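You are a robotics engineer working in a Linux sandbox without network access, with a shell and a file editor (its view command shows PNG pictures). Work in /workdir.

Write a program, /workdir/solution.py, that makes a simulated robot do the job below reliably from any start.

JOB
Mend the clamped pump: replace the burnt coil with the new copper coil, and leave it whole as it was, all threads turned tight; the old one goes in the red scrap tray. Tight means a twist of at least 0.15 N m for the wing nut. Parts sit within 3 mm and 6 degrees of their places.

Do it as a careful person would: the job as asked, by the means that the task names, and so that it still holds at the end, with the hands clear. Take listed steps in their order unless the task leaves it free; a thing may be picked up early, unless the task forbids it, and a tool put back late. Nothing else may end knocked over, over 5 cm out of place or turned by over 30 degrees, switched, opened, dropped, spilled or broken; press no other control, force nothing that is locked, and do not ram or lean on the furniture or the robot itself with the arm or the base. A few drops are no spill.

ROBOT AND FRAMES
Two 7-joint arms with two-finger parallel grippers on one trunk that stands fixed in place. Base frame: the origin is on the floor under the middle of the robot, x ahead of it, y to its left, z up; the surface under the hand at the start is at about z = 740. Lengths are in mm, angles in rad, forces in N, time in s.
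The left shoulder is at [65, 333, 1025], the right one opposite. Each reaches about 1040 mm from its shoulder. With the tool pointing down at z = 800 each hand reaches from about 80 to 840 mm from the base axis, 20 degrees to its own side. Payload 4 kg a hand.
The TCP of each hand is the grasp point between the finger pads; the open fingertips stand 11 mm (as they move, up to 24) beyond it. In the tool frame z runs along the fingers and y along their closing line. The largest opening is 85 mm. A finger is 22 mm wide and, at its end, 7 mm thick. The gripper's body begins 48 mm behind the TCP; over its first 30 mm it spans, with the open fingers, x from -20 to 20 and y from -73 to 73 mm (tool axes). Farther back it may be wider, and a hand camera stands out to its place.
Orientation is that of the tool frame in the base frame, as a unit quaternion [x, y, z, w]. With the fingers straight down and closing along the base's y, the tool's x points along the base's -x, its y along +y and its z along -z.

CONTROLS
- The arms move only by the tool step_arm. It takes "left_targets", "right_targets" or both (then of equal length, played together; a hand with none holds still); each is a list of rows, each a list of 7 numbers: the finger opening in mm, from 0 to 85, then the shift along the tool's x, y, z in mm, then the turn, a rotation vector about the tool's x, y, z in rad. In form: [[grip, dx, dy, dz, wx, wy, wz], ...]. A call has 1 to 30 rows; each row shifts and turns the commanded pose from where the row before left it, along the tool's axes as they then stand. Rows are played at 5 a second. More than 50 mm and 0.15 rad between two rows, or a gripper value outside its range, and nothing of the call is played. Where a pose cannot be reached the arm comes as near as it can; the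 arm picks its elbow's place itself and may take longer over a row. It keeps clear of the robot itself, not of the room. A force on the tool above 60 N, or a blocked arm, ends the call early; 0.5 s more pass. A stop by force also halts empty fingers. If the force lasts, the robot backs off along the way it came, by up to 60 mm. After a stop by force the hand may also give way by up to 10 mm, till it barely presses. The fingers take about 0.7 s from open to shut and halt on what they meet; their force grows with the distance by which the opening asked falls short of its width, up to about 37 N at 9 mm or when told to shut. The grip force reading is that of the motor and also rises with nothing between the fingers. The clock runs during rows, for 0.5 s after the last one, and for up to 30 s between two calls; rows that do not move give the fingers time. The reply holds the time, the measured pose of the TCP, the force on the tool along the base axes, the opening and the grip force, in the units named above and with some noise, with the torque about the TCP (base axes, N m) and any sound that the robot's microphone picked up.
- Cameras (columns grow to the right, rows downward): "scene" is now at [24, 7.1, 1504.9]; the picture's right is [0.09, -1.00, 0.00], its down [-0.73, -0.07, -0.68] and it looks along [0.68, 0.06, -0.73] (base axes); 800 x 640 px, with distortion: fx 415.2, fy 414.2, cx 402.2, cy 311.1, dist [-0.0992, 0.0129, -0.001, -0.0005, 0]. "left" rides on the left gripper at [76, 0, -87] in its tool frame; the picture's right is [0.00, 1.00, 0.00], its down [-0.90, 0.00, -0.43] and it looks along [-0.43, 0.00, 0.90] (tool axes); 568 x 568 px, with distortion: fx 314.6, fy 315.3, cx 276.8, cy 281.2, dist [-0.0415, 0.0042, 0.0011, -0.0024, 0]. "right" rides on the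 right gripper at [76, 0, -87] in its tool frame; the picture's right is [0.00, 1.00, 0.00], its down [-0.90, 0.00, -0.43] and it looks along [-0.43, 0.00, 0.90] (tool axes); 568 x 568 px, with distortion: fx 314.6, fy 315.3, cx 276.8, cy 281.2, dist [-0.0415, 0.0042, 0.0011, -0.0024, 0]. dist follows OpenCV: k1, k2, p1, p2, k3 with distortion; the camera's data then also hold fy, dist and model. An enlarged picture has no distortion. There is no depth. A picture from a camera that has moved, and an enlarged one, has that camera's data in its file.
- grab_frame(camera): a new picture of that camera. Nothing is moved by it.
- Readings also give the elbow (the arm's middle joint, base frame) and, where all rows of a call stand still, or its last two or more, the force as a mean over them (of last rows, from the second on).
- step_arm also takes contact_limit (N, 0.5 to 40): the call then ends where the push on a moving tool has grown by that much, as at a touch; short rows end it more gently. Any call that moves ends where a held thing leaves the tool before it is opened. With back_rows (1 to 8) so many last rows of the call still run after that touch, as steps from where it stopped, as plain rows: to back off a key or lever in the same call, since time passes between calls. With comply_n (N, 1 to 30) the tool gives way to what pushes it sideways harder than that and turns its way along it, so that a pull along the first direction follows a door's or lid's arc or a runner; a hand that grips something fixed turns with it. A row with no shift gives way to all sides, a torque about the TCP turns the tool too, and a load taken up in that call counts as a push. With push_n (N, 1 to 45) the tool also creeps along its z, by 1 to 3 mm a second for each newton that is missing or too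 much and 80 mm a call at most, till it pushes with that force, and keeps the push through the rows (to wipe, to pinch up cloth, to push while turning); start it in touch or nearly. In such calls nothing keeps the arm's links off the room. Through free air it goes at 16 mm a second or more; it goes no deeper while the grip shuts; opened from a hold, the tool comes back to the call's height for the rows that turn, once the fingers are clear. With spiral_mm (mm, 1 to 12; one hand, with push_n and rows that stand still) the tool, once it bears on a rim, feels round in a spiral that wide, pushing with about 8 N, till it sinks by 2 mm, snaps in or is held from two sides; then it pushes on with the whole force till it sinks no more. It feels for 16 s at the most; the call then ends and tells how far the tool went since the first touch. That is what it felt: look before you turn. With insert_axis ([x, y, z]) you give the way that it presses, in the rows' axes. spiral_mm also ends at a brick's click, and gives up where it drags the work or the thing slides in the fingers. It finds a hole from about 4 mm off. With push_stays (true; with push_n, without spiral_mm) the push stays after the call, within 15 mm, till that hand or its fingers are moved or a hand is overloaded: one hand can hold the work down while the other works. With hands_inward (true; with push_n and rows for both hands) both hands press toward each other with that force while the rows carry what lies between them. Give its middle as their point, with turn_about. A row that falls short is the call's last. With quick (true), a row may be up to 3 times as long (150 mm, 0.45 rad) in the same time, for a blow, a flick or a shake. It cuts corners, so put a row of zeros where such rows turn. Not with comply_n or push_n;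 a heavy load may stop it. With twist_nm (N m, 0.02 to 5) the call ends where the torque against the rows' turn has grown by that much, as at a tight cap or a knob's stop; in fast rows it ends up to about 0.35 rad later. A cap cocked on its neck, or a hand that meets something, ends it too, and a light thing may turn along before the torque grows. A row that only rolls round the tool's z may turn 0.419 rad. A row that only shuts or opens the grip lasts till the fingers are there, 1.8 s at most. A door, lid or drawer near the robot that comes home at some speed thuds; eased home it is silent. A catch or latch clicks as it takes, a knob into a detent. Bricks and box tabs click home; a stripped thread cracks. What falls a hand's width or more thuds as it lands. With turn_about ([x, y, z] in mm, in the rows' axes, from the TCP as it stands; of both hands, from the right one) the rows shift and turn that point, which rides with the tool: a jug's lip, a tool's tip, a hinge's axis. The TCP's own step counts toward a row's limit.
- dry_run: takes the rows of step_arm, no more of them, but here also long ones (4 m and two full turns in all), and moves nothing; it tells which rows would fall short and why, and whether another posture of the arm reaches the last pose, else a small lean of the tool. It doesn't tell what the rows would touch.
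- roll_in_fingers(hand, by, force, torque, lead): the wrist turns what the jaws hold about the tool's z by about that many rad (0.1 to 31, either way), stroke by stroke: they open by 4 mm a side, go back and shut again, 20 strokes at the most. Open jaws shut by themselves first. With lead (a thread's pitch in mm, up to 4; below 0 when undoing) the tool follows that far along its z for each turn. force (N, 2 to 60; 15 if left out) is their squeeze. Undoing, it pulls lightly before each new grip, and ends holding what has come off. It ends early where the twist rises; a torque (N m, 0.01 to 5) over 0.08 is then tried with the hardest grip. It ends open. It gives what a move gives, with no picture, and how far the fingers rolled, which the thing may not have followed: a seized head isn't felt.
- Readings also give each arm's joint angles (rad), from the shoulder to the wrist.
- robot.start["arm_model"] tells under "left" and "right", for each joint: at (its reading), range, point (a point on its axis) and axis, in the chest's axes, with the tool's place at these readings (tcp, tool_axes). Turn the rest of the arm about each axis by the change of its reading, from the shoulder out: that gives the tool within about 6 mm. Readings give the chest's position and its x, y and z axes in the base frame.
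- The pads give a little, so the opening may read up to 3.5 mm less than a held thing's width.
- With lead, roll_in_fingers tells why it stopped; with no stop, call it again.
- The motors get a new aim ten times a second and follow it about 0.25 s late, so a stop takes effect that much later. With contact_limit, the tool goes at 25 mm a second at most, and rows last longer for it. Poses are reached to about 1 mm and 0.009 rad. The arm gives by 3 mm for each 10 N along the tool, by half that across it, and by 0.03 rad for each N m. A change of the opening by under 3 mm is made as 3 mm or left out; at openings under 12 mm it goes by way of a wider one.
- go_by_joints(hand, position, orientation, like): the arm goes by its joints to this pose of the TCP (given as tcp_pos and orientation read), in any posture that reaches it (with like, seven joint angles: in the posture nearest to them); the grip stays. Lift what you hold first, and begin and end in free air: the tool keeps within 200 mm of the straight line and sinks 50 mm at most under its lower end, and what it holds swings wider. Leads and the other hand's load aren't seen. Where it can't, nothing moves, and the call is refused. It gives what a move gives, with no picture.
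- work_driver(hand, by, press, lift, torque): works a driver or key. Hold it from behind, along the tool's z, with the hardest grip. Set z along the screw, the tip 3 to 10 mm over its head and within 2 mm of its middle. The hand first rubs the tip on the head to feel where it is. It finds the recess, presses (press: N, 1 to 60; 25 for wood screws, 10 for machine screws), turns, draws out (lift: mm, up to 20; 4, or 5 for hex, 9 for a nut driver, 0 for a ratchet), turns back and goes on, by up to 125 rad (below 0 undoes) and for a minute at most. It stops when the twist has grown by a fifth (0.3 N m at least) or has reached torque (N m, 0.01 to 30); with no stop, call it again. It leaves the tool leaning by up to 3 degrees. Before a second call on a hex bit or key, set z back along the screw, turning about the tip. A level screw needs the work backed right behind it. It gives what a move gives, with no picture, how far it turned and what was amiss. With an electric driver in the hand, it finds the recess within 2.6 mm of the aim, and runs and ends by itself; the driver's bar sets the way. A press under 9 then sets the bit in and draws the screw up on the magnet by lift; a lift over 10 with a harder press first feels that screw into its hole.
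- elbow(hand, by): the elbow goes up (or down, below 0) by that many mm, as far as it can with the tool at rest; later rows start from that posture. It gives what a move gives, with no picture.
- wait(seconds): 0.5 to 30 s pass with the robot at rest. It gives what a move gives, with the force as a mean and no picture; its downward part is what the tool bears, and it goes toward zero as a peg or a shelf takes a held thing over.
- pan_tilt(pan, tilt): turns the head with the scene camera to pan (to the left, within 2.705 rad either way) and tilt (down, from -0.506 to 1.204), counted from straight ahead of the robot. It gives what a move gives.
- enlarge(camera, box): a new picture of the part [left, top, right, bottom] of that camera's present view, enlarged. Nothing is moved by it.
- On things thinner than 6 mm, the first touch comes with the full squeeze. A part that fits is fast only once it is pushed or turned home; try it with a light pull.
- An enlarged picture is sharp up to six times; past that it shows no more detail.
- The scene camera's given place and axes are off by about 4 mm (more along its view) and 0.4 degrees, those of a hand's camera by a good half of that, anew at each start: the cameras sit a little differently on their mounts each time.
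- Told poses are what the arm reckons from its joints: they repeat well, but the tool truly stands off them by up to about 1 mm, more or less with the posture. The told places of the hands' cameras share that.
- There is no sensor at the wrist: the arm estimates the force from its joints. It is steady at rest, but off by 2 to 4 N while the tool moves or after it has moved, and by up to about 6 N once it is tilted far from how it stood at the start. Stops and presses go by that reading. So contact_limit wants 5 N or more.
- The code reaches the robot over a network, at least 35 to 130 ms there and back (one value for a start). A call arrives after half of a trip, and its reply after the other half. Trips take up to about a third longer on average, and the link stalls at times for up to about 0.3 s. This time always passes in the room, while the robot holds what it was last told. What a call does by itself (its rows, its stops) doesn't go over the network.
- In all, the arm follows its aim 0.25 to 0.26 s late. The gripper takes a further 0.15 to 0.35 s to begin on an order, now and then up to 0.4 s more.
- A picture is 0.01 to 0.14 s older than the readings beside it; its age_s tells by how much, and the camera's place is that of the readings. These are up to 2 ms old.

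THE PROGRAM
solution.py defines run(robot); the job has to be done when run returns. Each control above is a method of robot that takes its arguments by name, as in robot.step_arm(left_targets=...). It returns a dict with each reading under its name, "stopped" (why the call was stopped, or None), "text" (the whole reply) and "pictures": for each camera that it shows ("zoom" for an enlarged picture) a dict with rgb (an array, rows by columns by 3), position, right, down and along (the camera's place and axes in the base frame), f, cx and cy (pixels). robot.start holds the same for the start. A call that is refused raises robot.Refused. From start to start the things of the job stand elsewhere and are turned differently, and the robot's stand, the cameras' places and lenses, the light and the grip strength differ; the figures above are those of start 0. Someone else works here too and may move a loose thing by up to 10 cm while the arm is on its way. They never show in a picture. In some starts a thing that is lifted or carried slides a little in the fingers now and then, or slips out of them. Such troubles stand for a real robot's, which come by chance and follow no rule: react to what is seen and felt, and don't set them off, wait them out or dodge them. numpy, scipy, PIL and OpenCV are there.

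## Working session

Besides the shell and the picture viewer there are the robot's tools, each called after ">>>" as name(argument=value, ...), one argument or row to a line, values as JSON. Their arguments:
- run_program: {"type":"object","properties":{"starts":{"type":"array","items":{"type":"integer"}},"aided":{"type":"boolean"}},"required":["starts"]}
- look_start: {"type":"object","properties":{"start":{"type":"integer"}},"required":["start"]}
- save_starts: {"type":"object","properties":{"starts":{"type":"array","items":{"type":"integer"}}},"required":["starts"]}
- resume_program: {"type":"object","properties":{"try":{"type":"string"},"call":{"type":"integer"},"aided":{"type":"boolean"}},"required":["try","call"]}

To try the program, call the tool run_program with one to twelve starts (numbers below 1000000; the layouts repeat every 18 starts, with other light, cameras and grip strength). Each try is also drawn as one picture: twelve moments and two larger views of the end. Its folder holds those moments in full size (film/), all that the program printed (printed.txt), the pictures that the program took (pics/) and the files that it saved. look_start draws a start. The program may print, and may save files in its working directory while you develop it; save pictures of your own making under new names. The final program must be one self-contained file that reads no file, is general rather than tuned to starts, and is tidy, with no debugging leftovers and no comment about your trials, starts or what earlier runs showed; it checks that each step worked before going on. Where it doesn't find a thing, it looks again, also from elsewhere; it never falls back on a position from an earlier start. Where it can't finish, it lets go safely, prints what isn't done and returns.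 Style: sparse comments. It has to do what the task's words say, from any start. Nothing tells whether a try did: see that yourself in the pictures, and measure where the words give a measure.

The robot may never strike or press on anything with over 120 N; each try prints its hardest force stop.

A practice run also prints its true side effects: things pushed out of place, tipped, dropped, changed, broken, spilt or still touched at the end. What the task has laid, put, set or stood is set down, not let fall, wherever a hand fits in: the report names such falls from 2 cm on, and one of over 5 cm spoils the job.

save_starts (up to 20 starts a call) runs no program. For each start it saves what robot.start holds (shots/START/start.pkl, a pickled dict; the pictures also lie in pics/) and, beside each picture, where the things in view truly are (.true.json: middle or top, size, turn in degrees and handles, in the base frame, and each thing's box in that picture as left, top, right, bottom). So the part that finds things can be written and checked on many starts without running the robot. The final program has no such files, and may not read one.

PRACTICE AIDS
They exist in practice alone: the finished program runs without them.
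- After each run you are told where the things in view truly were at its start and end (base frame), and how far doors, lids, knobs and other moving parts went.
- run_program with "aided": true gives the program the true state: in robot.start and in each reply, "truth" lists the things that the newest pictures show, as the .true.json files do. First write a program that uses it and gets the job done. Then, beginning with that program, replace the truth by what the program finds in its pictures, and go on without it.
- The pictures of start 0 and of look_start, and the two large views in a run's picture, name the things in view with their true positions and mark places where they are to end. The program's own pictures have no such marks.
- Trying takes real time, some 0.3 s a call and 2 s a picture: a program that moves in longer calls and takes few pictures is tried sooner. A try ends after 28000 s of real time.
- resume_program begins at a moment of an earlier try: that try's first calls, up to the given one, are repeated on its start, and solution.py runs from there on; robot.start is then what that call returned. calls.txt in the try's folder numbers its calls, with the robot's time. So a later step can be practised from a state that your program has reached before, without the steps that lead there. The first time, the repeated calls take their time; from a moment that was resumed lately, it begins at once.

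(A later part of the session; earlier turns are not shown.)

View /workdir/start0/pics/000_scene.png

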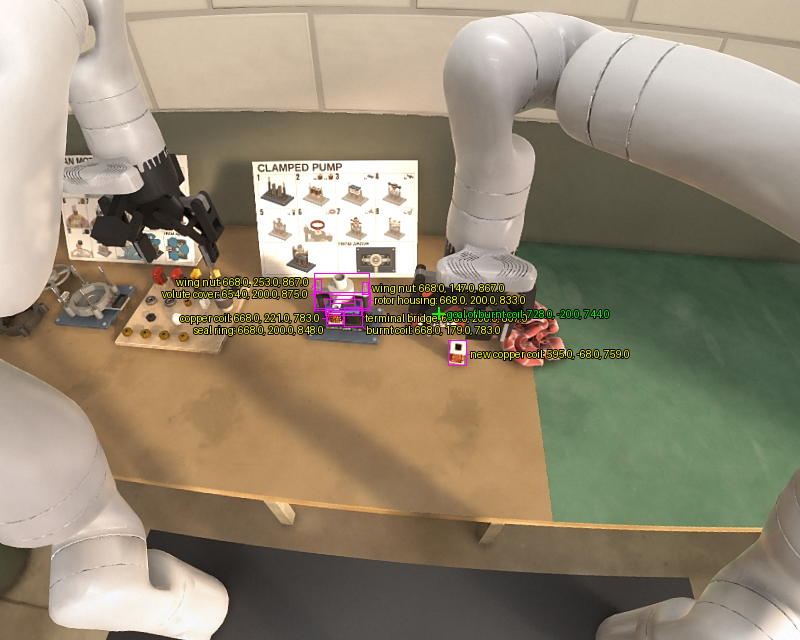

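```bash
cd /workdir; for r in runs/*; do echo $r; ls $r $r/pics | tr '\n' ' '; echo; done; cat dev/e6.py; cat runs/005_start9/printed.txt | head -150
```

```text
runs/002_start9
runs/002_start9: a.json a.png az.json az.png b.json b.png bz.json bz.png c.json c.png calls.txt card.json card.png cardz.json cardz.png cz.json cz.png d.json d.png dz.json dz.png e.json e.png ez.json ez.png f.json f.png film film.png fz.json fz.png pics printed.txt solution.py  runs/002_start9/pics: 000_left.json 000_left.png 000_right.json 000_right.png 000_scene.json 000_scene.png 004_left.json 004_left.png 005_zoom.json 005_zoom.png 007_left.json 007_left.png 008_zoom.json 008_zoom.png 010_left.json 010_left.png 011_zoom.json 011_zoom.png 014_left.json 014_left.png 015_zoom.json 015_zoom.png 018_left.json 018_left.png 019_zoom.json 019_zoom.png 022_left.json 022_left.png 023_zoom.json 023_zoom.png 026_left.json 026_left.png 027_zoom.json 027_zoom.png 
runs/003_start9
runs/003_start9: calls.txt film film.png pics printed.txt s0.json s0.png s1.json s1.png s1z.json s1z.png s2.json s2.png s2z.json s2z.png s3.json s3.png s3z.json s3z.png s4z.json s4z.png s5z.json s5z.png solution.py  runs/003_start9/pics: 000_left.json 000_left.png 000_right.json 000_right.png 000_scene.json 000_scene.png 012_left.json 012_left.png 014_left.json 014_left.png 015_zoom.json 015_zoom.png 019_left.json 019_left.png 020_zoom.json 020_zoom.png 022_left.json 022_left.png 023_zoom.json 023_zoom.png 025_zoom.json 025_zoom.png 029_zoom.json 029_zoom.png 
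runs/004_start9
runs/004_start9: calls.txt film film.png k0.json k0.png k1.json k1.png k10.json k10.png k11.json k11.png k2.json k2.png k3.json k3.png k4.json k4.png k5.json k5.png k6.json k6.png k7.json k7.png k8.json k8.png k9.json k9.png n0.json n0.png off.json off.png pics printed.txt solution.py  runs/004_start9/pics: 000_left.json 000_left.png 000_right.json 000_right.png 000_scene.json 000_scene.png 006_left.json 006_left.png 016_zoom.json 016_zoom.png 025_zoom.json 025_zoom.png 034_zoom.json 034_zoom.png 043_zoom.json 043_zoom.png 052_zoom.json 052_zoom.png 063_zoom.json 063_zoom.png 072_zoom.json 072_zoom.png 081_zoom.json 081_zoom.png 089_zoom.json 089_zoom.png 098_zoom.json 098_zoom.png 107_zoom.json 107_zoom.png 115_zoom.json 115_zoom.png 122_zoom.json 122_zoom.png 
runs/005_start9
runs/005_start9: A0.json A0.png A1.json A1.png A2.json A2.png A3.json A3.png B0.json B0.png B1.json B1.png B2.json B2.png B3.json B3.png C0.json C0.png C1.json C1.png C2.json C2.png C3.json C3.png D0.json D0.png D1.json D1.png D2.json D2.png D3.json D3.png E0.json E0.png E1.json E1.png E2.json E2.png E3.json E3.png bri0.json bri0.png bri1.json bri1.png bri2.json bri2.png bri3.json bri3.png bur0.json bur0.png bur1.json bur1.png bur2.json bur2.png bur3.json bur3.png bur_grip.json bur_grip.png bur_lift.json bur_lift.png bur_pre.json bur_pre.png calls.txt cov0.json cov0.png cov1.json cov1.png cov2.json cov2.png cov3.json cov3.png film film.png hou0.json hou0.png hou1.json hou1.png hou2.json hou2.png hou3.json hou3.png new0.json new0.png new1.json new1.png new2.json new2.png new3.json new3.png nut0.json nut0.png nut1.json nut1.png nut2.json nut2.png nut3.json nut3.png pics printed.txt rot_grip.json rot_grip.png rot_lift.json rot_lift.png rot_pre.json rot_pre.png solution.py ter_grip.json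 ter_grip.png ter_lift.json ter_lift.png ter_pre.json ter_pre.png vol_grip.json vol_grip.png vol_lift.json vol_lift.png vol_pre.json vol_pre.png  runs/005_start9/pics: 132_zoom.json 132_zoom.png 136_zoom.json 136_zoom.png 139_zoom.json 139_zoom.png 142_zoom.json 142_zoom.png 227_zoom.json 227_zoom.png 231_zoom.json 231_zoom.png 235_zoom.json 235_zoom.png 241_zoom.json 241_zoom.png 245_left.json 245_left.png 247_left.json 247_left.png 249_left.json 249_left.png 262_zoom.json 262_zoom.png 266_zoom.json 266_zoom.png 270_zoom.json 270_zoom.png 276_zoom.json 276_zoom.png 280_left.json 280_left.png 282_left.json 282_left.png 284_left.json 284_left.png 297_zoom.json 297_zoom.png 301_zoom.json 301_zoom.png 305_zoom.json 305_zoom.png 311_zoom.json 311_zoom.png 315_left.json 315_left.png 317_left.json 317_left.png 320_left.json 320_left.png 332_zoom.json 332_zoom.png 336_zoom.json 336_zoom.png 341_zoom.json 341_zoom.png 346_zoom.json 346_zoom.png 350_left.json 350_left.png 352_left.json 352_left.png 355_left.json 355_left.png 367_zoom.json 367_zoom.png 371_zoom.json 371_zoom.png 375_zoom.json 375_zoom.png 381_zoom.json 381_zoom.png 386_zoom.json 386_zoom.png 390_zoom.json 390_zoom.png 394_zoom.json 394_zoom.png 398_zoom.json 398_zoom.png 402_zoom.json 402_zoom.png 407_zoom.json 407_zoom.png 411_zoom.json 411_zoom.png 415_zoom.json 415_zoom.png 419_zoom.json 419_zoom.png 423_zoom.json 423_zoom.png 427_zoom.json 427_zoom.png 431_zoom.json 431_zoom.png 436_zoom.json 436_zoom.png 440_zoom.json 440_zoom.png 444_zoom.json 444_zoom.png 448_zoom.json 448_zoom.png 452_zoom.json 452_zoom.png 456_zoom.json 456_zoom.png 460_zoom.json 460_zoom.png 465_zoom.json 465_zoom.png 
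runs/006_start9
runs/006_start9: calls.txt film film.png new_ab.json new_ab.png new_pre.json new_pre.png nut_ab.json nut_ab.png nut_touch.json nut_touch.png pics printed.txt rot_ab.json rot_ab.png rot_pre.json rot_pre.png solution.py ter_ab.json ter_ab.png ter_pre.json ter_pre.png vol_ab.json vol_ab.png vol_pre.json vol_pre.png win_pre.json win_pre.png  runs/006_start9/pics: 372_left.json 372_left.png 379_zoom.json 379_zoom.png 390_left.json 390_left.png 396_zoom.json 396_zoom.png 407_left.json 407_left.png 413_zoom.json 413_zoom.png 422_left.json 422_left.png 428_zoom.json 428_zoom.png 438_left.json 438_left.png 445_zoom.json 445_zoom.png 447_zoom.json 447_zoom.png 
runs/007_start9
runs/007_start9: calls.txt film film.png printed.txt solution.py 
def run(robot):
    L = Arm(robot, 'left')
    N = L.p.copy()
    L.st('start', 'wing nut')
    for k in range(18):
        z0 = L.p[2]
        if k < 2:
            L.go(L.cp - [0, 0, 1.5]); L.st('press', 'wing nut')
        L.play(L.roll(PI, 0.2 if k < 10 else 0.08, dz=0.0)[:30] if k < 10 else L.roll(PI, 0.11), twist_nm=0.3); L.st('turn %d' % k, 'wing nut')
        if L.rep['stopped']:
            print(L.rep['text'])
            break
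        if k < 3:
            z1 = L.p[2]; c = L.cp.copy()
            L.play(L.rows([c[0], c[1], z1 + 2.5], step=2) + L.still()); L.st('pull', 'wing nut')
            free = L.p[2] - z1 > 1.2
            L.go([c[0], c[1], z1])
        z = L.p[2]
        L.go(grip=16)
        L.st('open', 'wing nut')
        L.play(L.rows(L.cp + [0, 0, 13]) + L.still() + L.roll(-PI) + L.still() + L.rows([N[0], N[1], z], step=7))
        L.go(grip=0)
    for i in range(8):
        L.play(L.roll(0.03) + L.still(3)); L.st('more', 'wing nut'); print(np.degrees(yaw_of(L.R)))
    print(L.rep['text'])
    L.go(grip=16); L.st('open', 'wing nut')
    L.go(L.cp + [0, 0, 30]); L.st('up', 'wing nut')
    print([t for t in L.rep['truth'] if t['name'] == 'wing nut'])
above 168.5 [560.5 260.2 782. ] e [0.5 0.2 0.5] [-0.   -0.16  0.16] w 3.2 30.6 F [-0.1 -1.5  1. ] M [ 0.19 -0.26  0.01]  [(560.0, 259.0, 756.0, 0.0, 0), (668.0, 47.0, 867.0, -90.0, 0)] 
STOP stopped in row 6 (left hand): the force on the tool changed by as much as was asked; the commanded pose now lies on the row's line, as far along as the tool got
touch 170.3 [560.7 259.8 775. ] e [0. 0. 0.] [0. 0. 0.] w 3.2 30.3 F [-0.3  0.1  1.9] M [ 0.03 -0.23  0.03] stopped in row 6 (left hand): the force on the tool changed by as much as was asked; the commanded pose now lies on the row's line, as far along as the tool got [(561.0, 259.0, 749.0, 0.0, 0), (668.0, 47.0, 867.0, -90.0, 0)] 
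open 172.3 [559.8 259.9 775. ] e [-0.9  0.1  0. ] [0. 0. 0.] w 20.0 0.1 F [-0.5 -0.2  1.6] M [ 0.08 -0.25  0.06]  [(561.0, 258.0, 749.0, 0.0, 0), (668.0, 47.0, 867.0, -90.0, 0)] 
up 173.6 [559.7 260.  844.2] e [-1.   0.2 -0.8] [0. 0. 0.] w 20.0 0.0 F [-1.   0.8 -0.4] M [-0.19 -0.47  0.03]  [(561.0, 258.0, 749.0, 0.0, 0), (668.0, 47.0, 867.0, -90.0, 0)] 
pull 301.5 [668.1  47.6 898.6] e [ 0.1   0.6  -1.65] [-0.   -0.16  0.  ] w 3.2 30.6 F [ 0.3  0.8 -4.2] M [-0.15 -0.18 -0.04]  [(561.0, 258.0, 749.0, 0.0, 0), (668.0, 47.0, 872.0, 0.0, 0)] 
pull 315.5 [668.1  48.1 899. ] e [ 0.1   1.1  -1.75] [ 0.16 -0.    0.32] w 3.2 30.9 F [-0.4  2.7 -3.3] M [ 0.08 -0.28 -0.12]  [(561.0, 258.0, 749.0, 0.0, 0), (668.0, 47.0, 873.0, -180.0, 0)] 
pull 327.7 [668.4  47.3 902.9] e [0.4  0.3  1.65] [-0.16 -0.16  0.  ] w 3.2 30.1 F [-1.3 -1.6 -1.7] M [ 0.25 -0.5   0.07]  [(561.0, 258.0, 749.0, 0.0, 0), (668.0, 46.0, 876.0, 0.0, 0)] 
above 335.6 [561.  310.2 783.7] e [1.  0.2 2.2] [-0.   -0.16 -0.16] w 3.2 30.4 F [-0.9 -0.6  0. ] M [ 0.17 -0.17 -0.13]  [(561.0, 258.0, 749.0, 0.0, 0), (561.0, 309.0, 757.0, 0.0, 0)] 
STOP stopped in row 6 (left hand): the force on the tool changed by as much as was asked; the commanded pose now lies on the row's line, as far along as the tool got
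touch 337.5 [560.3 310.5 776. ] e [0. 0. 0.] [0. 0. 0.] w 3.2 30.5 F [-0.7  0.1  1.1] M [ 0.04 -0.31 -0.08] stopped in row 6 (left hand): the force on the tool changed by as much as was asked; the commanded pose now lies on the row's line, as far along as the tool got [(561.0, 258.0, 749.0, 0.0, 0), (561.0, 309.0, 749.0, 0.0, 0)] 
open 338.6 [560.3 310.5 776.1] e [0.  0.  0.1] [0. 0. 0.] w 20.0 0.0 F [-0.5  0.   0.5] M [ 0.03 -0.31 -0.08]  [(561.0, 258.0, 749.0, 0.0, 0), (561.0, 309.0, 749.0, 0.0, 0)] 
up 340.2 [560.4 310.2 846.1] e [ 0.1 -0.3  0.1] [ 0.    0.   -0.16] w 20.0 0.1 F [ 0.1  0.9 -0.6] M [-0.21 -0.13 -0.08]  [(561.0, 258.0, 749.0, 0.0, 0), (561.0, 309.0, 749.0, 0.0, 0)] 
down 380.7 [668.3 100.5 902.4] e [0.3 0.5 0.5] [ 0.16  0.   -0.  ] w 49.9 0.0 F [-0.2  0.5  0.6] M [ 0.08 -0.17 -0.15]  [(654.0, 100.0, 875.0, -90.0, 0)] 
grip 382.5 [668.   99.6 903. ] e [ 0.  -0.4  1.1] [ 0.16  0.   -0.  ] w 28.0 34.6 F [-0.6  1.3  0.1] M [ 0.01 -0.15 -0.12]  [(654.0, 100.0, 875.0, -90.0, 0)] 
lift 385.1 [668.3  99.8 943. ] e [ 0.3 -0.2  1.1] [-0.   -0.16 -0.  ] w 28.0 34.8 F [-2.   0.1 -1.2] M [-0.01 -0.49 -0.01]  [(654.0, 100.0, 915.0, -91.0, 0)] 
above 391.6 [441.  230.2 799.1] e [1.  0.2 1.2] [-0.   -0.16  0.16] w 28.0 34.9 F [-0.2 -0.1  0.6] M [ 0.12 -0.21 -0.04]  [(428.0, 230.0, 771.0, -91.0, 0)] 
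STOP stopped in row 6 (left hand): the force on the tool changed by as much as was asked; the commanded pose now lies on the row's line, as far along as the tool got
touch 393.3 [440.9 230.1 791.2] e [0. 0. 0.] [0. 0. 0.] w 28.0 34.4 F [-1.4  0.9  2.6] M [-0.14 -0.41 -0.06] stopped in row 6 (left hand): the force on the tool changed by as much as was asked; the commanded pose now lies on the row's line, as far along as the tool got [(428.0, 230.0, 763.0, -91.0, 0)] 
open 394.5 [440.9 230.1 791.2] e [0. 0. 0.] [0. 0. 0.] w 49.6 0.1 F [-1.2  0.8  2.4] M [-0.14 -0.4  -0.06]  [(428.0, 230.0, 763.0, -91.0, 0)] 
up 396.1 [441.  230.3 861.5] e [0.1 0.2 0.3] [0. 0. 0.] w 49.6 0.2 F [-1.5  0.  -1.4] M [ 0.06 -0.43  0.11]  [(428.0, 230.0, 763.0, -91.0, 0)] 
down 430.5 [667.6  99.9 852.3] e [-0.4 -0.1 -1.7] [-0.08  0.08 -0.16] w 75.2 0.1 F [-0.9  0.2  1.4] M [-0.05 -0.32 -0.15]  [(668.0, 100.0, 833.0, -90.0, 0)] 
grip 432.3 [667.7 100.  852.4] e [-0.3  0.  -1.6] [-0.16  0.   -0.16] w 56.0 34.9 F [-1.1  0.2  1.4] M [-0.06 -0.33 -0.16]  [(668.0, 100.0, 833.0, -90.0, 0)] 
lift 436.6 [667.8 100.  923.4] e [-0.2  0.  -0.6] [-0.16  0.   -0.16] w 56.0 34.7 F [-0.4  1.4 -1.9] M [-0.26 -0.15 -0.05]  [(668.0, 100.0, 903.0, -90.0, 0)] 
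above 442.6 [329.  229.4 788.2] e [-1.  -0.6 -0.8] [-0.08  0.08 -0.16] w 56.0 34.7 F [-0.5  0.8  0.6] M [-0.11 -0.09 -0.05]  [(330.0, 229.0, 768.0, -90.0, 0)] 
STOP stopped in row 6 (left hand): the force on the tool changed by as much as was asked; the commanded pose now lies on the row's line, as far along as the tool got
touch 444.4 [329.5 229.2 779.8] e [0. 0. 0.] [0. 0. 0.] w 56.0 34.8 F [-0.2  1.2  0.8] M [-0.21 -0.27 -0.06] stopped in row 6 (left hand): the force on the tool changed by as much as was asked; the commanded pose now lies on the row's line, as far along as the tool got [(330.0, 229.0, 760.0, -90.0, 0)] 
open 445.6 [329.5 229.2 779.8] e [0. 0. 0.] [0. 0. 0.] w 75.5 0.1 F [-0.1  1.4  0.7] M [-0.19 -0.26 -0.05]  [(331.0, 229.0, 760.0, -90.0, 0)] 
up 447.1 [329.5 229.1 850.2] e [ 0.  -0.1  0.4] [0. 0. 0.] w 75.5 0.2 F [ 0.3 -0.1 -1.6] M [-0.1  -0.1  -0.16]  [(331.0, 229.0, 760.0, -90.0, 0)] 
down 485.1 [668.1 102.4 825.8] e [ 0.1   2.4  -0.14] [-0.    0.16  0.16] w 60.5 0.1 F [-1.1  0.1  1.1] M [ 0.02 -0.28  0.  ]  [(668.0, 100.0, 807.0, -90.0, 0)] 
grip 487.2 [668.1 102.3 826.2] e [0.1  2.3  0.26] [-0.    0.16  0.16] w 33.9 35.0 F [-1.   0.1  1.1] M [ 0.01 -0.28 -0.01]  [(669.0, 100.0, 807.0, -90.0, 0)] 
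lift 491.9 [668.2 101.7 906.3] e [0.2  1.7  0.36] [-0.  0. -0.] w 33.9 34.4 F [-0.7  0.  -1. ] M [-0.17 -0.34 -0.19]  [(668.0, 99.0, 887.0, -90.0, 0)] 
above 497.4 [439.6 380.9 772.6] e [-0.4   0.9   0.66] [0.24 0.08 0.16] w 33.9 34.6 F [-2.4  1.7  1. ] M [-0.22 -0.42 -0.08]  [(441.0, 379.0, 753.0, -90.0, 0)] 
STOP stopped in row 6 (left hand): the force on the tool changed by as much as was asked; the commanded pose now lies on the row's line, as far along as the tool got
touch 499.1 [439.8 381.1 764.7] e [0. 0. 0.] [0. 0. 0.] w 33.9 33.9 F [-0.9  1.1  2.4] M [-0.07 -0.26 -0.07] stopped in row 6 (left hand): the force on the tool changed by as much as was asked; the commanded pose now lies on the row's line, as far along as the tool got [(441.0, 379.0, 745.0, -90.0, 0)] 
open 500.5 [439.8 381.1 764.8] e [0.  0.  0.1] [0. 0. 0.] w 60.0 0.1 F [-0.9  1.1  2. ] M [-0.04 -0.26 -0.06]  [(441.0, 379.0, 744.0, -90.0, 0)] 
up 501.9 [439.1 381.7 834.8] e [-0.7  0.6  0.1] [ 0.   -0.16 -0.  ] w 60.0 0.1 F [ 0.6 -0.1 -1.1] M [-0.05 -0.05 -0.04]  [(441.0, 379.0, 744.0, -90.0, 0)] 
down 539.2 [668.1  79.5 808.6] e [0.1  0.5  0.66] [ 0.08 -0.41 -0.16] w 60.0 0.1 F [0.4 0.7 0.2] M [-0.01 -0.22 -0.02]  [(668.0, 79.0, 783.0, -90.0, 0)] 
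grip 541.2 [668.1  79.6 808.6] e [0.1  0.6  0.66] [ 0.08 -0.41 -0.16] w 38.1 34.5 F [0.4 0.6 0.2] M [-0.05 -0.18  0.  ]  [(668.0, 79.0, 783.0, -90.0, 0)] 
lift 545.9 [667.1  79.5 888.5] e [-0.9   0.5   0.56] [-0.   -0.32 -0.16] w 38.1 34.4 F [-0.9  0.9 -1.6] M [-0.07 -0.23  0.  ]  [(668.0, 79.0, 863.0, -90.0, 0)] 
above 551.2 [399.4 -19.2 790.5] e [-0.6   0.8  -1.44] [ 0.08 -0.41 -0.16] w 38.1 34.5 F [-1.9  2.3 -0.5] M [-0.4  -0.5  -0.19]  [(400.0, -20.0, 765.0, -90.0, 0)] 
STOP stopped in row 6 (left hand): the force on the tool changed by as much as was asked; the commanded pose now lies on the row's line, as far along as the tool got
touch 552.9 [399.6 -19.2 784.6] e [0. 0. 0.] [0. 0. 0.] w 38.1 34.6 F [-0.8  1.7  1.5] M [-0.35 -0.28 -0.08] stopped in row 6 (left hand): the force on the tool changed by as much as was asked; the commanded pose now lies on the row's line, as far along as the tool got [(400.0, -20.0, 759.0, -90.0, 0)] 
open 554.3 [399.6 -19.2 784.6] e [0. 0. 0.] [0. 0. 0.] w 60.8 0.1 F [-0.9  1.7  1.5] M [-0.34 -0.29 -0.08]  [(400.0, -20.0, 759.0, -90.0, 0)] 
up 555.8 [399.9 -18.9 855. ] e [0.3 0.3 0.4] [0. 0. 0.] w 60.8 0.1 F [-0.5  1.2 -0.9] M [-0.08 -0.24 -0.13]  [(400.0, -20.0, 759.0, -90.0, 0)] 
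[{'name': 'copper coil', 'centre': [668.0, 121.0, 783.0], 'size': [34.0, 38.0, 38.0], 'yaw': -90.0, 'tilt': 0, 'foot_top_z': [764.0, 802.0]}, {'name': 'new copper coil', 'centre': [493.0, 77.0, 759.0], 'size': [34.0, 38.0, 38.0], 'yaw': -71.0, 'tilt': 0, 'foot_top_z': [740.0, 778.0]}, {'name': 'terminal bridge', 'centre': [441.0, 379.0, 744.0], 'size': [76.0, 46.0, 9.0], 'yaw': -90.0, 'tilt': 0, 'foot_top_z': [740.0, 749.0]}, {'name': 'rotor housing', 'centre': [331.0, 229.0, 760.0], 'size': [124.0, 56.0, 39.0], 'yaw': -90.0, 'tilt': 0, 'foot_top_z': [740.0, 779.0]}, {'name': 'seal ring', 'centre': [330.0, 229.0, 775.0], 'size': [53.0, 53.0, 8.0], 'yaw': -90.0, 'tilt': 0, 'foot_top_z': [771.0, 779.0]}, {'name': 'volute cover', 'centre': [428.0, 230.0, 763.0], 'size': [124.0, 84.0, 46.0], 'yaw': -91.0, 'tilt': 0, 'foot_top_z': [740.0, 786.0]}, {'name': 'wing nut', 'centre': [561.0, 258.0, 749.0], 'size': [14.0, 31.0, 18.0], 'yaw': 0.0, 'tilt': 0, 'foot_top_z': [740.0, 758.0]}, {'name': 'wing nut', 'centre': [561.0, 309.0, 749.0], 'size': [14.0, 31.0, 18.0], 'yaw': 0.0, 'tilt': 0, 'foot_top_z': [740.0, 758.0]}, {'name': 'burnt coil', 'centre': [400.0, -20.0, 759.0], 'size': [34.0, 38.0, 38.0], 'yaw': -90.0, 'tilt': 0, 'foot_top_z': [740.0, 778.0]}, {'name': 'red scrap tray', 'top': [728.0, -120.0, 744.0], 'size': [120.0, 90.0], 'yaw': -90.0}, {'name': 'red scrap tray', 'centre': [728.0, -120.0, 757.0], 'size': [130.0, 100.0, 35.0], 'yaw': -90.0, 'tilt': 0, 'foot_top_z': [740.0, 775.0]}, {'name': 'rotor', 'centre': [688.0, 410.0, 824.0], 'size': [42.0, 42.0, 142.0], 'yaw': -90.0, 'tilt': 0, 'foot_top_z': [753.0, 894.0]}, {'name': 'thumb nut', 'centre': [576.0, 473.0, 759.0], 'size': [23.0, 23.0, 15.0], 'yaw': -90.0, 'tilt': 0, 'foot_top_z': [752.0, 767.0]}, {'name': 'shop towel',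 'centre': [668.0, -327.0, 759.0], 'corners': [[776.0, -358.0, 751.0], [732.0, -231.0, 744.0], [580.0, -301.0, 760.0], [611.0, -423.0, 743.0]], 'top_z': 799.0, 'own_corners': [[641.0, -294.0, 741.0], [611.0, -423.0, 743.0], [745.0, -373.0, 741.0], [655.0, -224.0, 741.0]], 'lies_open': 0.18}, {'name': 'fan capacitor', 'centre': [756.0, 403.0, 767.0], 'size': [16.0, 38.0, 30.0], 'yaw': -90.0, 'tilt': 0, 'foot_top_z': [752.0, 782.0]}, {'name': 'pump leaflet', 'centre': [936.0, 84.0, 873.0], 'size': [420.0, 193.0, 265.0], 'yaw': -93.0, 'tilt': 0, 'foot_top_z': [740.0, 1005.0]}]ls: cannot access 'runs/007_start9/pics': No such file or directory
```

```bash
cd /workdir; cat runs/007_start9/printed.txt | cut -c1-330; tail -20 runs/007_start9/calls.txt; echo; tail -30 runs/006_start9/calls.txt; cat runs/006_start9/printed.txt | cut -c1-300 | tail -30
```

```text
start 729.8 [674.  159.5 900.4] e [0. 0. 0.] [0. 0. 0.] w 3.2 29.3 F [-1.2  1.6  2.1] M [-0.09 -0.24 -0.01] stopped in row 6 (left hand): the force on the tool changed by as much as was asked; the commanded pose now lies on the row's line, as far along as the tool got [(674.0, 150.0, 877.0, -3.0, 1), (561.0, 309.0, 749.0, 0.0, 0
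press 730.6 [674.1 159.4 900.4] e [ 0.1 -0.1  1.5] [0. 0. 0.] w 3.2 29.6 F [-1.1  1.5  3.7] M [-0.08 -0.23  0.  ]  [(674.0, 150.0, 877.0, -3.0, 1), (561.0, 309.0, 749.0, 0.0, 0)] 
turn 0 735.5 [673.9 158.9 898.9] e [-0.1 -0.6  0. ] [0.09 0.24 0.16] w 3.2 30.0 F [-1.2  1.1 -0.5] M [-0.23 -0.4  -0.01]  [(674.0, 167.0, 875.0, 178.0, 2), (561.0, 309.0, 749.0, 0.0, 0)] 
pull 736.7 [674.6 158.9 901.4] e [ 0.6 -0.6  0. ] [0.09 0.24 0.16] w 3.2 29.8 F [-0.3 -0.2 -0.3] M [-0.14 -0.11 -0.1 ]  [(675.0, 167.0, 878.0, 178.0, 2), (561.0, 309.0, 749.0, 0.0, 0)] 
open 738.6 [674.6 158.9 899.3] e [ 0.6 -0.6  0.4] [0.09 0.24 0.16] w 16.0 0.0 F [-0.7 -0.7  1.2] M [ 0.01 -0.18 -0.05]  [(758.0, 252.0, 746.0, -118.0, 90), (561.0, 309.0, 749.0, 0.0, 0)] 
press 745.1 [674.5 159.1 898.1] e [ 0.5 -0.4  0.3] [-0.08 -0.08  0.  ] w 0.0 28.4 F [-0.4 -0.6 -0.2] M [-0.03 -0.18 -0.02]  [(758.0, 252.0, 746.0, -118.0, 90), (561.0, 309.0, 749.0, 0.0, 0)] 
turn 1 748.9 [675.  158.7 898.5] e [ 1.  -0.8  0.7] [ 0.24  0.07 -0.33] w 0.0 28.2 F [-0.8  0.5  1.4] M [ 0.05 -0.37 -0.09]  [(758.0, 252.0, 746.0, -118.0, 90), (561.0, 309.0, 749.0, 0.0, 0)] 
pull 750.1 [674.2 159.  900.7] e [ 0.2 -0.5 -0.3] [ 0.16  0.16 -0.25] w 0.0 28.2 F [-0.6  0.6  0.5] M [-0.01 -0.28 -0.1 ]  [(758.0, 252.0, 746.0, -118.0, 90), (561.0, 309.0, 749.0, 0.0, 0)] 
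open 752.2 [674.1 159.  898.2] e [ 0.1 -0.5 -0.3] [ 0.24  0.07 -0.25] w 16.0 0.0 F [0.1 0.9 1.7] M [-0.14 -0.18 -0.1 ]  [(758.0, 252.0, 746.0, -118.0, 90), (561.0, 309.0, 749.0, 0.0, 0)] 
turn 2 762.1 [674.6 160.1 898.2] e [0.6 0.6 0.1] [ 0.09  0.24 -0.25] w 0.0 28.4 F [-2.1  0.7  0. ] M [-0.19 -0.37  0.04]  [(758.0, 252.0, 746.0, -118.0, 90), (561.0, 309.0, 749.0, 0.0, 0)] 
pull 763.3 [674.7 159.3 901.1] e [ 0.7 -0.2  0.4] [-0.08  0.24 -0.16] w 0.0 28.5 F [-2.1  1.3 -0.3] M [-0.27 -0.5   0.06]  [(758.0, 252.0, 746.0, -118.0, 90), (561.0, 309.0, 749.0, 0.0, 0)] 
open 765.5 [674.6 159.3 898. ] e [ 0.6 -0.2 -0.2] [-0.08  0.24 -0.16] w 16.0 0.0 F [-1.7  0.5  0.6] M [-0.09 -0.4  -0.08]  [(758.0, 252.0, 746.0, -118.0, 90), (561.0, 309.0, 749.0, 0.0, 0)] 
turn 3 775.8 [674.1 159.1 898.8] e [ 0.1 -0.4  0.7] [ 0.08  0.08 -0.  ] w 0.0 27.9 F [ 0.2  0.1 -0.6] M [ 0.11 -0.01 -0.09]  [(758.0, 252.0, 746.0, -118.0, 90), (561.0, 309.0, 749.0, 0.0, 0)] 
open 777.0 [674.4 159.4 898.5] e [ 0.4 -0.1  0.4] [-0. -0. -0.] w 16.0 0.0 F [ 0.2 -0.5 -1.3] M [ 0.15 -0.04 -0.05]  [(758.0, 252.0, 746.0, -118.0, 90), (561.0, 309.0, 749.0, 0.0, 0)] 
turn 4 786.9 [675.3 159.4 899.5] e [ 1.3 -0.1  0.7] [ 0.24  0.08 -0.  ] w 0.0 27.6 F [ 0.2 -0.5  0.6] M [ 0.07 -0.3  -0.12]  [(758.0, 252.0, 746.0, -118.0, 90), (561.0, 309.0, 749.0, 0.0, 0)] 
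open 788.1 [675.3 159.4 899.5] e [ 1.3 -0.1  0.7] [ 0.24  0.08 -0.  ] w 16.0 0.0 F [ 0.  -0.6  0.3] M [ 0.06 -0.33 -0.12]  [(758.0, 252.0, 746.0, -118.0, 90), (561.0, 309.0, 749.0, 0.0, 0)] 
turn 5 797.9 [674.7 159.8 899.4] e [ 0.7  0.3 -0.1] [ 0.    0.16 -0.25] w 0.0 28.3 F [-0.3  0.4  1.1] M [-0.13 -0.16 -0.05]  [(758.0, 252.0, 746.0, -118.0, 90), (561.0, 309.0, 749.0, 0.0, 0)] 
open 799.1 [674.5 159.8 899.3] e [ 0.5  0.3 -0.2] [ 0.    0.16 -0.16] w 16.0 0.1 F [-0.6 -0.8  0.7] M [-0.02 -0.23  0.01]  [(758.0, 252.0, 746.0, -118.0, 90), (561.0, 309.0, 749.0, 0.0, 0)] 
turn 6 809.0 [675.1 159.9 900. ] e [1.1 0.4 0.6] [ 0.17  0.16 -0.  ] w 0.0 28.2 F [ 0.   0.6 -0.4] M [-0.03 -0.04 -0.08]  [(758.0, 252.0, 746.0, -118.0, 90), (561.0, 309.0, 749.0, 0.0, 0)] 
open 810.2 [675.1 160.  900. ] e [1.1 0.5 0.6] [ 0.17  0.16 -0.  ] w 16.0 0.1 F [ 0.1  0.5 -0.3] M [-0.02 -0.03 -0.09]  [(758.0, 252.0, 746.0, -118.0, 90), (561.0, 309.0, 749.0, 0.0, 0)] 
turn 7 819.9 [674.8 159.6 900.3] e [0.8 0.1 0.3] [ 0.16  0.16 -0.25] w 0.0 28.2 F [-1.1  1.2  0.7] M [-0.25 -0.19 -0.03]  [(758.0, 252.0, 746.0, -118.0, 90), (561.0, 309.0, 749.0, 0.0, 0)] 
open 821.3 [675.1 159.7 900.5] e [1.1 0.2 0.5] [ 0.17  0.16 -0.16] w 16.0 0.2 F [-0.9  1.5  0.7] M [-0.28 -0.16 -0.02]  [(758.0, 252.0, 746.0, -118.0, 90), (561.0, 309.0, 749.0, 0.0, 0)] 
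turn 8 832.5 [675.3 159.6 900.9] e [1.3 0.1 0.6] [ 0.25  0.24 -0.16] w 0.0 27.8 F [-0.5  1.2 -0.9] M [-0.17 -0.16 -0.14]  [(758.0, 252.0, 746.0, -118.0, 90), (561.0, 309.0, 749.0, 0.0, 0)] 
open 833.8 [675.2 159.7 900.7] e [1.2 0.2 0.4] [ 0.25  0.24 -0.  ] w 16.0 0.1 F [-0.6  1.5 -0.7] M [-0.24 -0.16 -0.14]  [(758.0, 252.0, 746.0, -118.0, 90), (561.0, 309.0, 749.0, 0.0, 0)] 
turn 9 843.4 [675.3 159.8 901.5] e [1.3 0.3 0.6] [ 0.17  0.16 -0.  ] w 0.0 28.0 F [-2.  -0.1  1.2] M [-0.01 -0.35 -0.09]  [(758.0, 252.0, 746.0, -118.0, 90), (561.0, 309.0, 749.0, 0.0, 0)] 
open 844.6 [675.3 159.9 901.6] e [1.3 0.4 0.7] [ 0.17  0.16 -0.  ] w 16.0 0.1 F [-2.  -0.3  1.1] M [ 0.01 -0.37 -0.06]  [(758.0, 252.0, 746.0, -118.0, 90), (561.0, 309.0, 749.0, 0.0, 0)] 
STOP stopped in row 25 (left hand): the torque grew by the amount asked; the commanded pose is now the measured one
turn 10 858.4 [675.4 160.2 902.1] e [0. 0. 0.] [0. 0. 0.] w 0.0 28.3 F [-0.7 -0.6 -1.3] M [ 0.08 -0.23 -0.05] stopped in row 25 (left hand): the torque grew by the amount asked; the commanded pose is now the measured one [(758.0, 252.0, 746.0, -118.0, 90), (561.0, 309.0, 749.0, 0.0, 0)] 
time_s: 858.4
left_tcp_pos: [675.4, 160.2, 902.1]
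left_orientation: [0.845, -0.534, -0.003, 0.006]
left_ft_force: [-0.7, -0.6, -1.3]
left_moment: [0.08, -0.23, -0.05]
left_grip_width: 0.0
left_finger_force: 28.3
left_joint angles: [0.6, 1.042, 0.997, 0.899, -0.819, 1.531, 1.244]
left_elbow: [367.0, 129.9, 1233.0]
right_tcp_pos: [350.0, -350.3, 1099.7]
right_orientation: [-0.001, 1.0, 0.0, 0.0]
right_ft_force: [1.4, -2.3, -1.2]
right_moment: [0.28, 0.1, 0.07]
right_grip_width: 85.1
right_finger_force: 0.1
right_joint angles: [1.04, -0.143, 0.979, 1.759, 0.119, 1.464, 3.065]
right_elbow: [39.0, -382.0, 1442.0]
left joints allow a turn about the tool's z of: [1.92, -4.363]
chest position: [0.1, 0.1, 1024.8]
chest axes: [[1.0, 0.0, 0.0], [0.0, 1.0, 0.0], [0.0, 0.0, 1.0]]
head pan, tilt: [-0.094, 0.916]
stops so far: 2, the hardest at 73 N
stopped in row 25 (left hand): the torque grew by the amount asked; the commanded pose is now the measured one
more 859.7 [675.3 160.  902. ] e [-0.1 -0.2 -0.1] [ 0.01  0.01 -0.03] w 0.0 28.6 F [-1.4  0.6 -0.1] M [-0.1  -0.34 -0.12]  [(758.0, 252.0, 746.0, -118.0, 90), (561.0, 309.0, 749.0, 0.0, 0)] 
113.66821241383528
more 861.1 [675.3 160.  902. ] e [-0.1 -0.2 -0.1] [0.02 0.01 0.19] w 0.0 28.0 F [-1.9  1.2 -0.2] M [-0.18 -0.31 -0.1 ]  [(758.0, 252.0, 746.0, -118.0, 90), (561.0, 309.0, 749.0, 0.0, 0)] 
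112.17432092842986
more 862.5 [675.1 160.  901.7] e [-0.3 -0.2 -0.4] [0.03 0.02 0.1 ] w 0.0 27.9 F [-2.1  0.4  0.1] M [ 0.01 -0.45  0.05]  [(758.0, 252.0, 746.0, -118.0, 90), (561.0, 309.0, 749.0, 0.0, 0)] 
110.3625584912402
more 863.9 [675.1 160.1 901.6] e [-0.3 -0.1 -0.5] [0.04 0.02 0.01] w 0.0 27.8 F [-1.   1.  -0.5] M [-0.12 -0.33  0.  ]  [(758.0, 252.0, 746.0, -118.0, 90), (561.0, 309.0, 749.0, 0.0, 0)] 
108.55092032802585
more 865.2 [675.  160.1 901.7] e [-0.4 -0.1 -0.4] [0.05 0.03 0.26] w 0.0 28.1 F [-1.  -0.3 -0.8] M [ 0.07 -0.33  0.  ]  [(758.0, 252.0, 746.0, -118.0, 90), (561.0, 309.0, 749.0, 0.0, 0)] 
107.08470641768349
more 866.6 [675.8 159.7 901.4] e [ 0.4 -0.5 -0.7] [0.2  0.22 0.1 ] w 0.0 28.1 F [-1.3 -0.1  1.2] M [-0.13 -0.39 -0.03]  [(758.0, 252.0, 746.0, -118.0, 90), (561.0, 309.0, 749.0, 0.0, 0)] 
105.2056530420089
more 868.0 [675.8 159.7 902.3] e [ 0.4 -0.5  0.2] [0.21 0.22 0.01] w 0.0 28.7 F [-1.2 -0.7  0.5] M [ 0.09 -0.44 -0.05]  [(758.0, 252.0, 746.0, -118.0, 90), (561.0, 309.0, 749.0, 0.0, 0)] 
103.39619558883537
more 869.4 [675.8 159.7 902.2] e [ 0.4 -0.5  0.1] [0.23 0.22 0.26] w 0.0 27.4 F [-2.1  0.1  2.3] M [-0.15 -0.5   0.03]  [(758.0, 252.0, 746.0, -118.0, 90), (561.0, 309.0, 749.0, 0.0, 0)] 
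101.92906808496554
time_s: 869.4
left_tcp_pos: [675.8, 159.7, 902.2]
left_orientation: [0.777, -0.63, -0.005, 0.006]
left_ft_force: [-2.1, 0.1, 2.3]
left_mean force: [-2.04, 0.0, 2.31]
left_moment: [-0.15, -0.5, 0.03]
left_grip_width: 0.0
left_finger_force: 27.4
left_joint angles: [0.585, 1.033, 0.946, 0.885, -0.775, 1.522, 1.459]
left_elbow: [367.9, 136.1, 1236.0]
right_tcp_pos: [350.0, -350.3, 1099.7]
right_orientation: [-0.001, 1.0, 0.0, 0.0]
right_ft_force: [1.3, -2.3, -1.2]
right_mean force: [1.28, -2.18, -1.1]
right_moment: [0.26, 0.08, 0.07]
right_grip_width: 85.1
right_finger_force: 0.1
right_joint angles: [1.04, -0.143, 0.979, 1.759, 0.12, 1.464, 3.065]
right_elbow: [39.0, -382.0, 1442.0]
left joints allow a turn about the tool's z of: [1.745, -4.538]
chest position: [0.1, 0.1, 1024.8]
chest axes: [[1.0, 0.0, 0.0], [0.0, 1.0, 0.0], [0.0, 0.0, 1.0]]
head pan, tilt: [-0.094, 0.916]
stops so far: 2, the hardest at 73 N
open 870.5 [675.8 159.7 902.3] e [ 0.4 -0.5  0.2] [ 0.23  0.22 -0.22] w 16.0 0.0 F [-2.   0.1  1.7] M [-0.16 -0.52  0.12]  [(758.0, 252.0, 746.0, -118.0, 90), (561.0, 309.0, 749.0, 0.0, 0)] 
up 871.3 [675.8 160.2 932. ] e [ 0.4  0.  -0.1] [ 0.06  0.2  -0.22] w 16.0 0.0 F [-1.7  0.4 -1.6] M [-0.08 -0.39 -0.06]  [(758.0, 252.0, 746.0, -118.0, 90), (561.0, 309.0, 749.0, 0.0, 0)] 
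[{'name': 'wing nut', 'centre': [758.0, 252.0, 746.0], 'size': [14.0, 31.0, 18.0], 'yaw': -118.0, 'tilt': 90, 'foot_top_z': [735.0, 758.0]}, {'name': 'wing nut', 'centre': [561.0, 309.0, 749.0], 'size': [14.0, 31.0, 18.0], 'yaw': 0.0, 'tilt': 0, 'foot_top_z': [740.0, 758.0]}]
432 827.1 s step_arm
433 832.5 s step_arm
434 833.8 s step_arm
435 838.5 s step_arm
436 839.6 s step_arm
437 843.4 s step_arm
438 844.6 s step_arm
439 849.3 s step_arm
440 850.4 s step_arm
441 858.4 s step_arm
442 859.7 s step_arm
443 861.1 s step_arm
444 862.5 s step_arm
445 863.9 s step_arm
446 865.2 s step_arm
447 866.6 s step_arm
448 868.0 s step_arm
449 869.4 s step_arm
450 870.5 s step_arm
451 871.3 s step_arm

364 660.6 s step_arm
365 661.4 s step_arm
366 663.3 s step_arm
367 665.4 s step_arm
368 666.4 s step_arm
369 666.5 s grab_frame
370 668.2 s step_arm
371 670.8 s step_arm
372 673.4 s step_arm
373 674.7 s step_arm
374 675.7 s step_arm
375 675.8 s enlarge
376 677.2 s step_arm
377 682.1 s step_arm
378 683.1 s step_arm
379 684.7 s step_arm
380 686.1 s step_arm
381 686.9 s step_arm
382 693.0 s step_arm
383 695.2 s step_arm
384 696.2 s step_arm
385 696.3 s grab_frame
386 697.5 s step_arm
387 699.9 s step_arm
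388 702.0 s step_arm
389 703.6 s step_arm
390 704.5 s step_arm
391 704.6 s enlarge
392 706.9 s step_arm
393 707.0 s enlarge
touch 619.5 [666.1  99.4 856.2] e [0. 0. 0.] [0. 0. 0.] w 33.9 35.3 F [-1.4 -0.6  2.2] M [ 0.04 -0.25 -0.09] stopped in row 4 (left hand): the force on the tool changed by as much as was asked; the commanded pose now lies on the row's line, as far along as the tool got [(666.0, 99.0, 834.0, -90.0, 0
STOP stopped in row 5 (left hand): it sank and bears again, or is held from two sides; the commanded pose is now the measured one
spiral 631.8 [667.  100.3 828.3] e [0. 0. 0.] [0. 0. 0.] w 33.9 34.1 F [-0.1  0.4  2.6] M [-0.14 -0.33 -0.02] stopped in row 5 (left hand): it sank and bears again, or is held from two sides; the commanded pose is now the measured one [(667.0, 100.0, 807.0, -90.0, 0)] 
['time_s: 631.8', "left joints allow a turn about the tool's z of: [2.269, -4.712]", 'the left tool went since the first touch: [-0.1, 0.5, 0.1]', 'stopped in row 5 (left hand): it sank and bears again, or is held from two sides; the commanded pose is now the measured one']
touch 632.8 [667.  100.2 828.2] e [ 0.   -0.1   4.32] [-0.   -0.    0.16] w 33.9 34.7 F [-2.4  1.4  7.7] M [-0.11 -0.22  0.01]  [(667.0, 100.0, 807.0, -90.0, 0)] 
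open 634.4 [667.  100.3 828.2] e [0.   0.   4.32] [-0.08  0.08  0.  ] w 60.0 0.0 F [-1.2  0.7  1.7] M [-0.14 -0.32  0.02]  [(667.0, 100.0, 807.0, -90.0, 0)] 
up 636.5 [666.4 100.8 959.8] e [-0.6  0.5 -0.2] [0. 0. 0.] w 60.0 0.0 F [0.2 1.4 1. ] M [-0.29 -0.16  0.02]  [(667.0, 100.0, 807.0, -90.0, 0)] 
down 642.8 [329.8 228.5 781. ] e [-0.2 -0.5  0. ] [ 0.24 -0.08  0.16] w 74.9 0.0 F [-0.1  0.   2.4] M [ 0.05 -0.01 -0.13]  [(330.0, 230.0, 760.0, -90.0, 0)] 
grip 645.0 [330.2 228.6 781.3] e [ 0.2 -0.4  0.3] [-0.16  0.    0.16] w 56.0 34.5 F [-0.3  0.5  0.7] M [ 0.06 -0.06 -0.15]  [(331.0, 230.0, 760.0, -90.0, 0)] 
above 653.9 [668.9 100.9 891.5] e [0.9 0.9 0.5] [-0.16  0.    0.16] w 56.0 34.8 F [-1.1  0.2 -0.5] M [-0.02 -0.28 -0.03]  [(669.0, 102.0, 870.0, -90.0, 0)] 
STOP stopped in row 14 (left hand): the force on the tool changed by as much as was asked; the commanded pose now lies on the row's line, as far along as the tool got
touch 657.7 [668.3  99.6 854.1] e [0. 0. 0.] [0. 0. 0.] w 56.0 35.0 F [-0.5 -0.2  1.5] M [-0.15 -0.03 -0.08] stopped in row 14 (left hand): the force on the tool changed by as much as was asked; the commanded pose now lies on the row's line, as far along as the tool got [(669.0, 100.0, 833.0, -90.0,
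open 658.9 [668.5 100.7 854. ] e [ 0.2  1.1 -0.1] [0. 0. 0.] w 74.9 0.0 F [0.1 0.  0.5] M [ 0.05 -0.01 -0.06]  [(669.0, 100.0, 833.0, -90.0, 0)] 
up 660.6 [668.2 100.2 960. ] e [-0.1  0.6  0. ] [0. 0. 0.] w 74.9 0.1 F [-0.7  0.8 -0.5] M [-0.22 -0.14 -0.01]  [(669.0, 100.0, 833.0, -90.0, 0)] 
down 666.4 [441.  230.5 790.2] e [0.  0.5 0.3] [0.41 0.08 0.  ] w 49.9 0.2 F [-1.2  0.4  2. ] M [ 0.04 -0.29  0.04]  [(427.0, 231.0, 763.0, -93.0, 0)] 
grip 668.2 [441.1 230.5 790.3] e [0.1 0.5 0.4] [0.41 0.08 0.  ] w 28.0 34.7 F [-1.   0.2  2.3] M [ 0.07 -0.26  0.03]  [(428.0, 231.0, 763.0, -93.0, 0)] 
above 675.7 [667.4 100.4 922.8] e [-0.6  0.4 -0.1] [0.49 0.16 0.  ] w 28.0 34.9 F [-1.6  0.8  0.7] M [-0.25 -0.39 -0.13]  [(654.0, 101.0, 896.0, -93.0, 0)] 
STOP stopped in row 4 (left hand): the force on the tool changed by as much as was asked; the commanded pose now lies on the row's line, as far along as the tool got
touch 677.2 [667.6 100.3 917.9] e [0. 0. 0.] [0. 0. 0.] w 28.0 34.8 F [-1.2  0.6  2.2] M [-0.14 -0.32 -0.04] stopped in row 4 (left hand): the force on the tool changed by as much as was asked; the commanded pose now lies on the row's line, as far along as the tool got [(654.0, 101.0, 891.0, -93.0, 
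STOP stopped in row 5 (left hand): it sank and bears again, or is held from two sides; the commanded pose is now the measured one
spiral 682.1 [667.6  99.5 902.2] e [0. 0. 0.] [0. 0. 0.] w 28.0 34.8 F [-1.2  0.8  2.1] M [-0.15 -0.44 -0.03] stopped in row 5 (left hand): it sank and bears again, or is held from two sides; the commanded pose is now the measured one [(654.0, 99.0, 875.0, -90.0, 0)] 
['time_s: 682.1', "left joints allow a turn about the tool's z of: [2.269, -4.538]", 'the left tool went since the first touch: [-0.1, -0.8, -15.8]', 'stopped in row 5 (left hand): it sank and bears again, or is held from two sides; the commanded pose is now the measured one']
touch 683.1 [667.6  99.5 902.2] e [0.  0.  3.3] [0. 0. 0.] w 28.0 35.1 F [-2.1  1.1  6. ] M [-0.11 -0.37 -0.04]  [(654.0, 99.0, 875.0, -90.0, 0)] 
open 684.7 [667.5  99.6 902.1] e [-0.1  0.1  3.2] [0. 0. 0.] w 49.6 0.0 F [-1.2  0.4  1.8] M [-0.14 -0.46 -0.02]  [(654.0, 99.0, 875.0, -90.0, 0)] 
up 686.1 [667.1  99.1 959.5] e [-0.5 -0.4 -0.5] [ 0.    0.   -0.08] w 49.6 0.1 F [-0.1  0.2 -0.5] M [-0.04 -0.14  0.01]  [(654.0, 99.0, 875.0, -90.0, 0)] 
down 696.2 [560.9 259.  773.2] e [ 0.4   0.   -0.65] [ 0.   -0.16  0.08] w 19.5 0.1 F [-1.7 -0.2  1.4] M [-0.05 -0.38 -0.07]  [(561.0, 258.0, 749.0, 0.0, 0), (561.0, 309.0, 749.0, 0.0, 0)] 
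grip 697.5 [560.9 259.  773.2] e [ 0.4   0.   -0.65] [ 0.   -0.16  0.08] w 3.2 30.0 F [-1.6 -0.2  1.4] M [-0.03 -0.37 -0.07]  [(562.0, 258.0, 749.0, 0.0, 1), (561.0, 309.0, 749.0, 0.0, 0)] 
above 704.5 [668.4 154.4 905.2] e [0.4 0.9 0.2] [-0.08 -0.24  0.08] w 3.2 30.2 F [0.1 1.8 1.4] M [-0.34 -0.14  0.03]  [(669.0, 154.0, 881.0, 0.0, 1), (561.0, 309.0, 749.0, 0.0, 0)] 
STOP stopped in row 8 (left hand): the force on the tool changed by as much as was asked; the commanded pose now lies on the row's line, as far along as the tool got
touch 706.9 [668.1 153.9 899. ] e [0. 0. 0.] [0. 0. 0.] w 3.2 29.8 F [-0.8  0.6  0.6] M [-0.07 -0.27  0.06] stopped in row 8 (left hand): the force on the tool changed by as much as was asked; the commanded pose now lies on the row's line, as far along as the tool got [(668.0, 153.0, 875.0, 0.0, 0),
```

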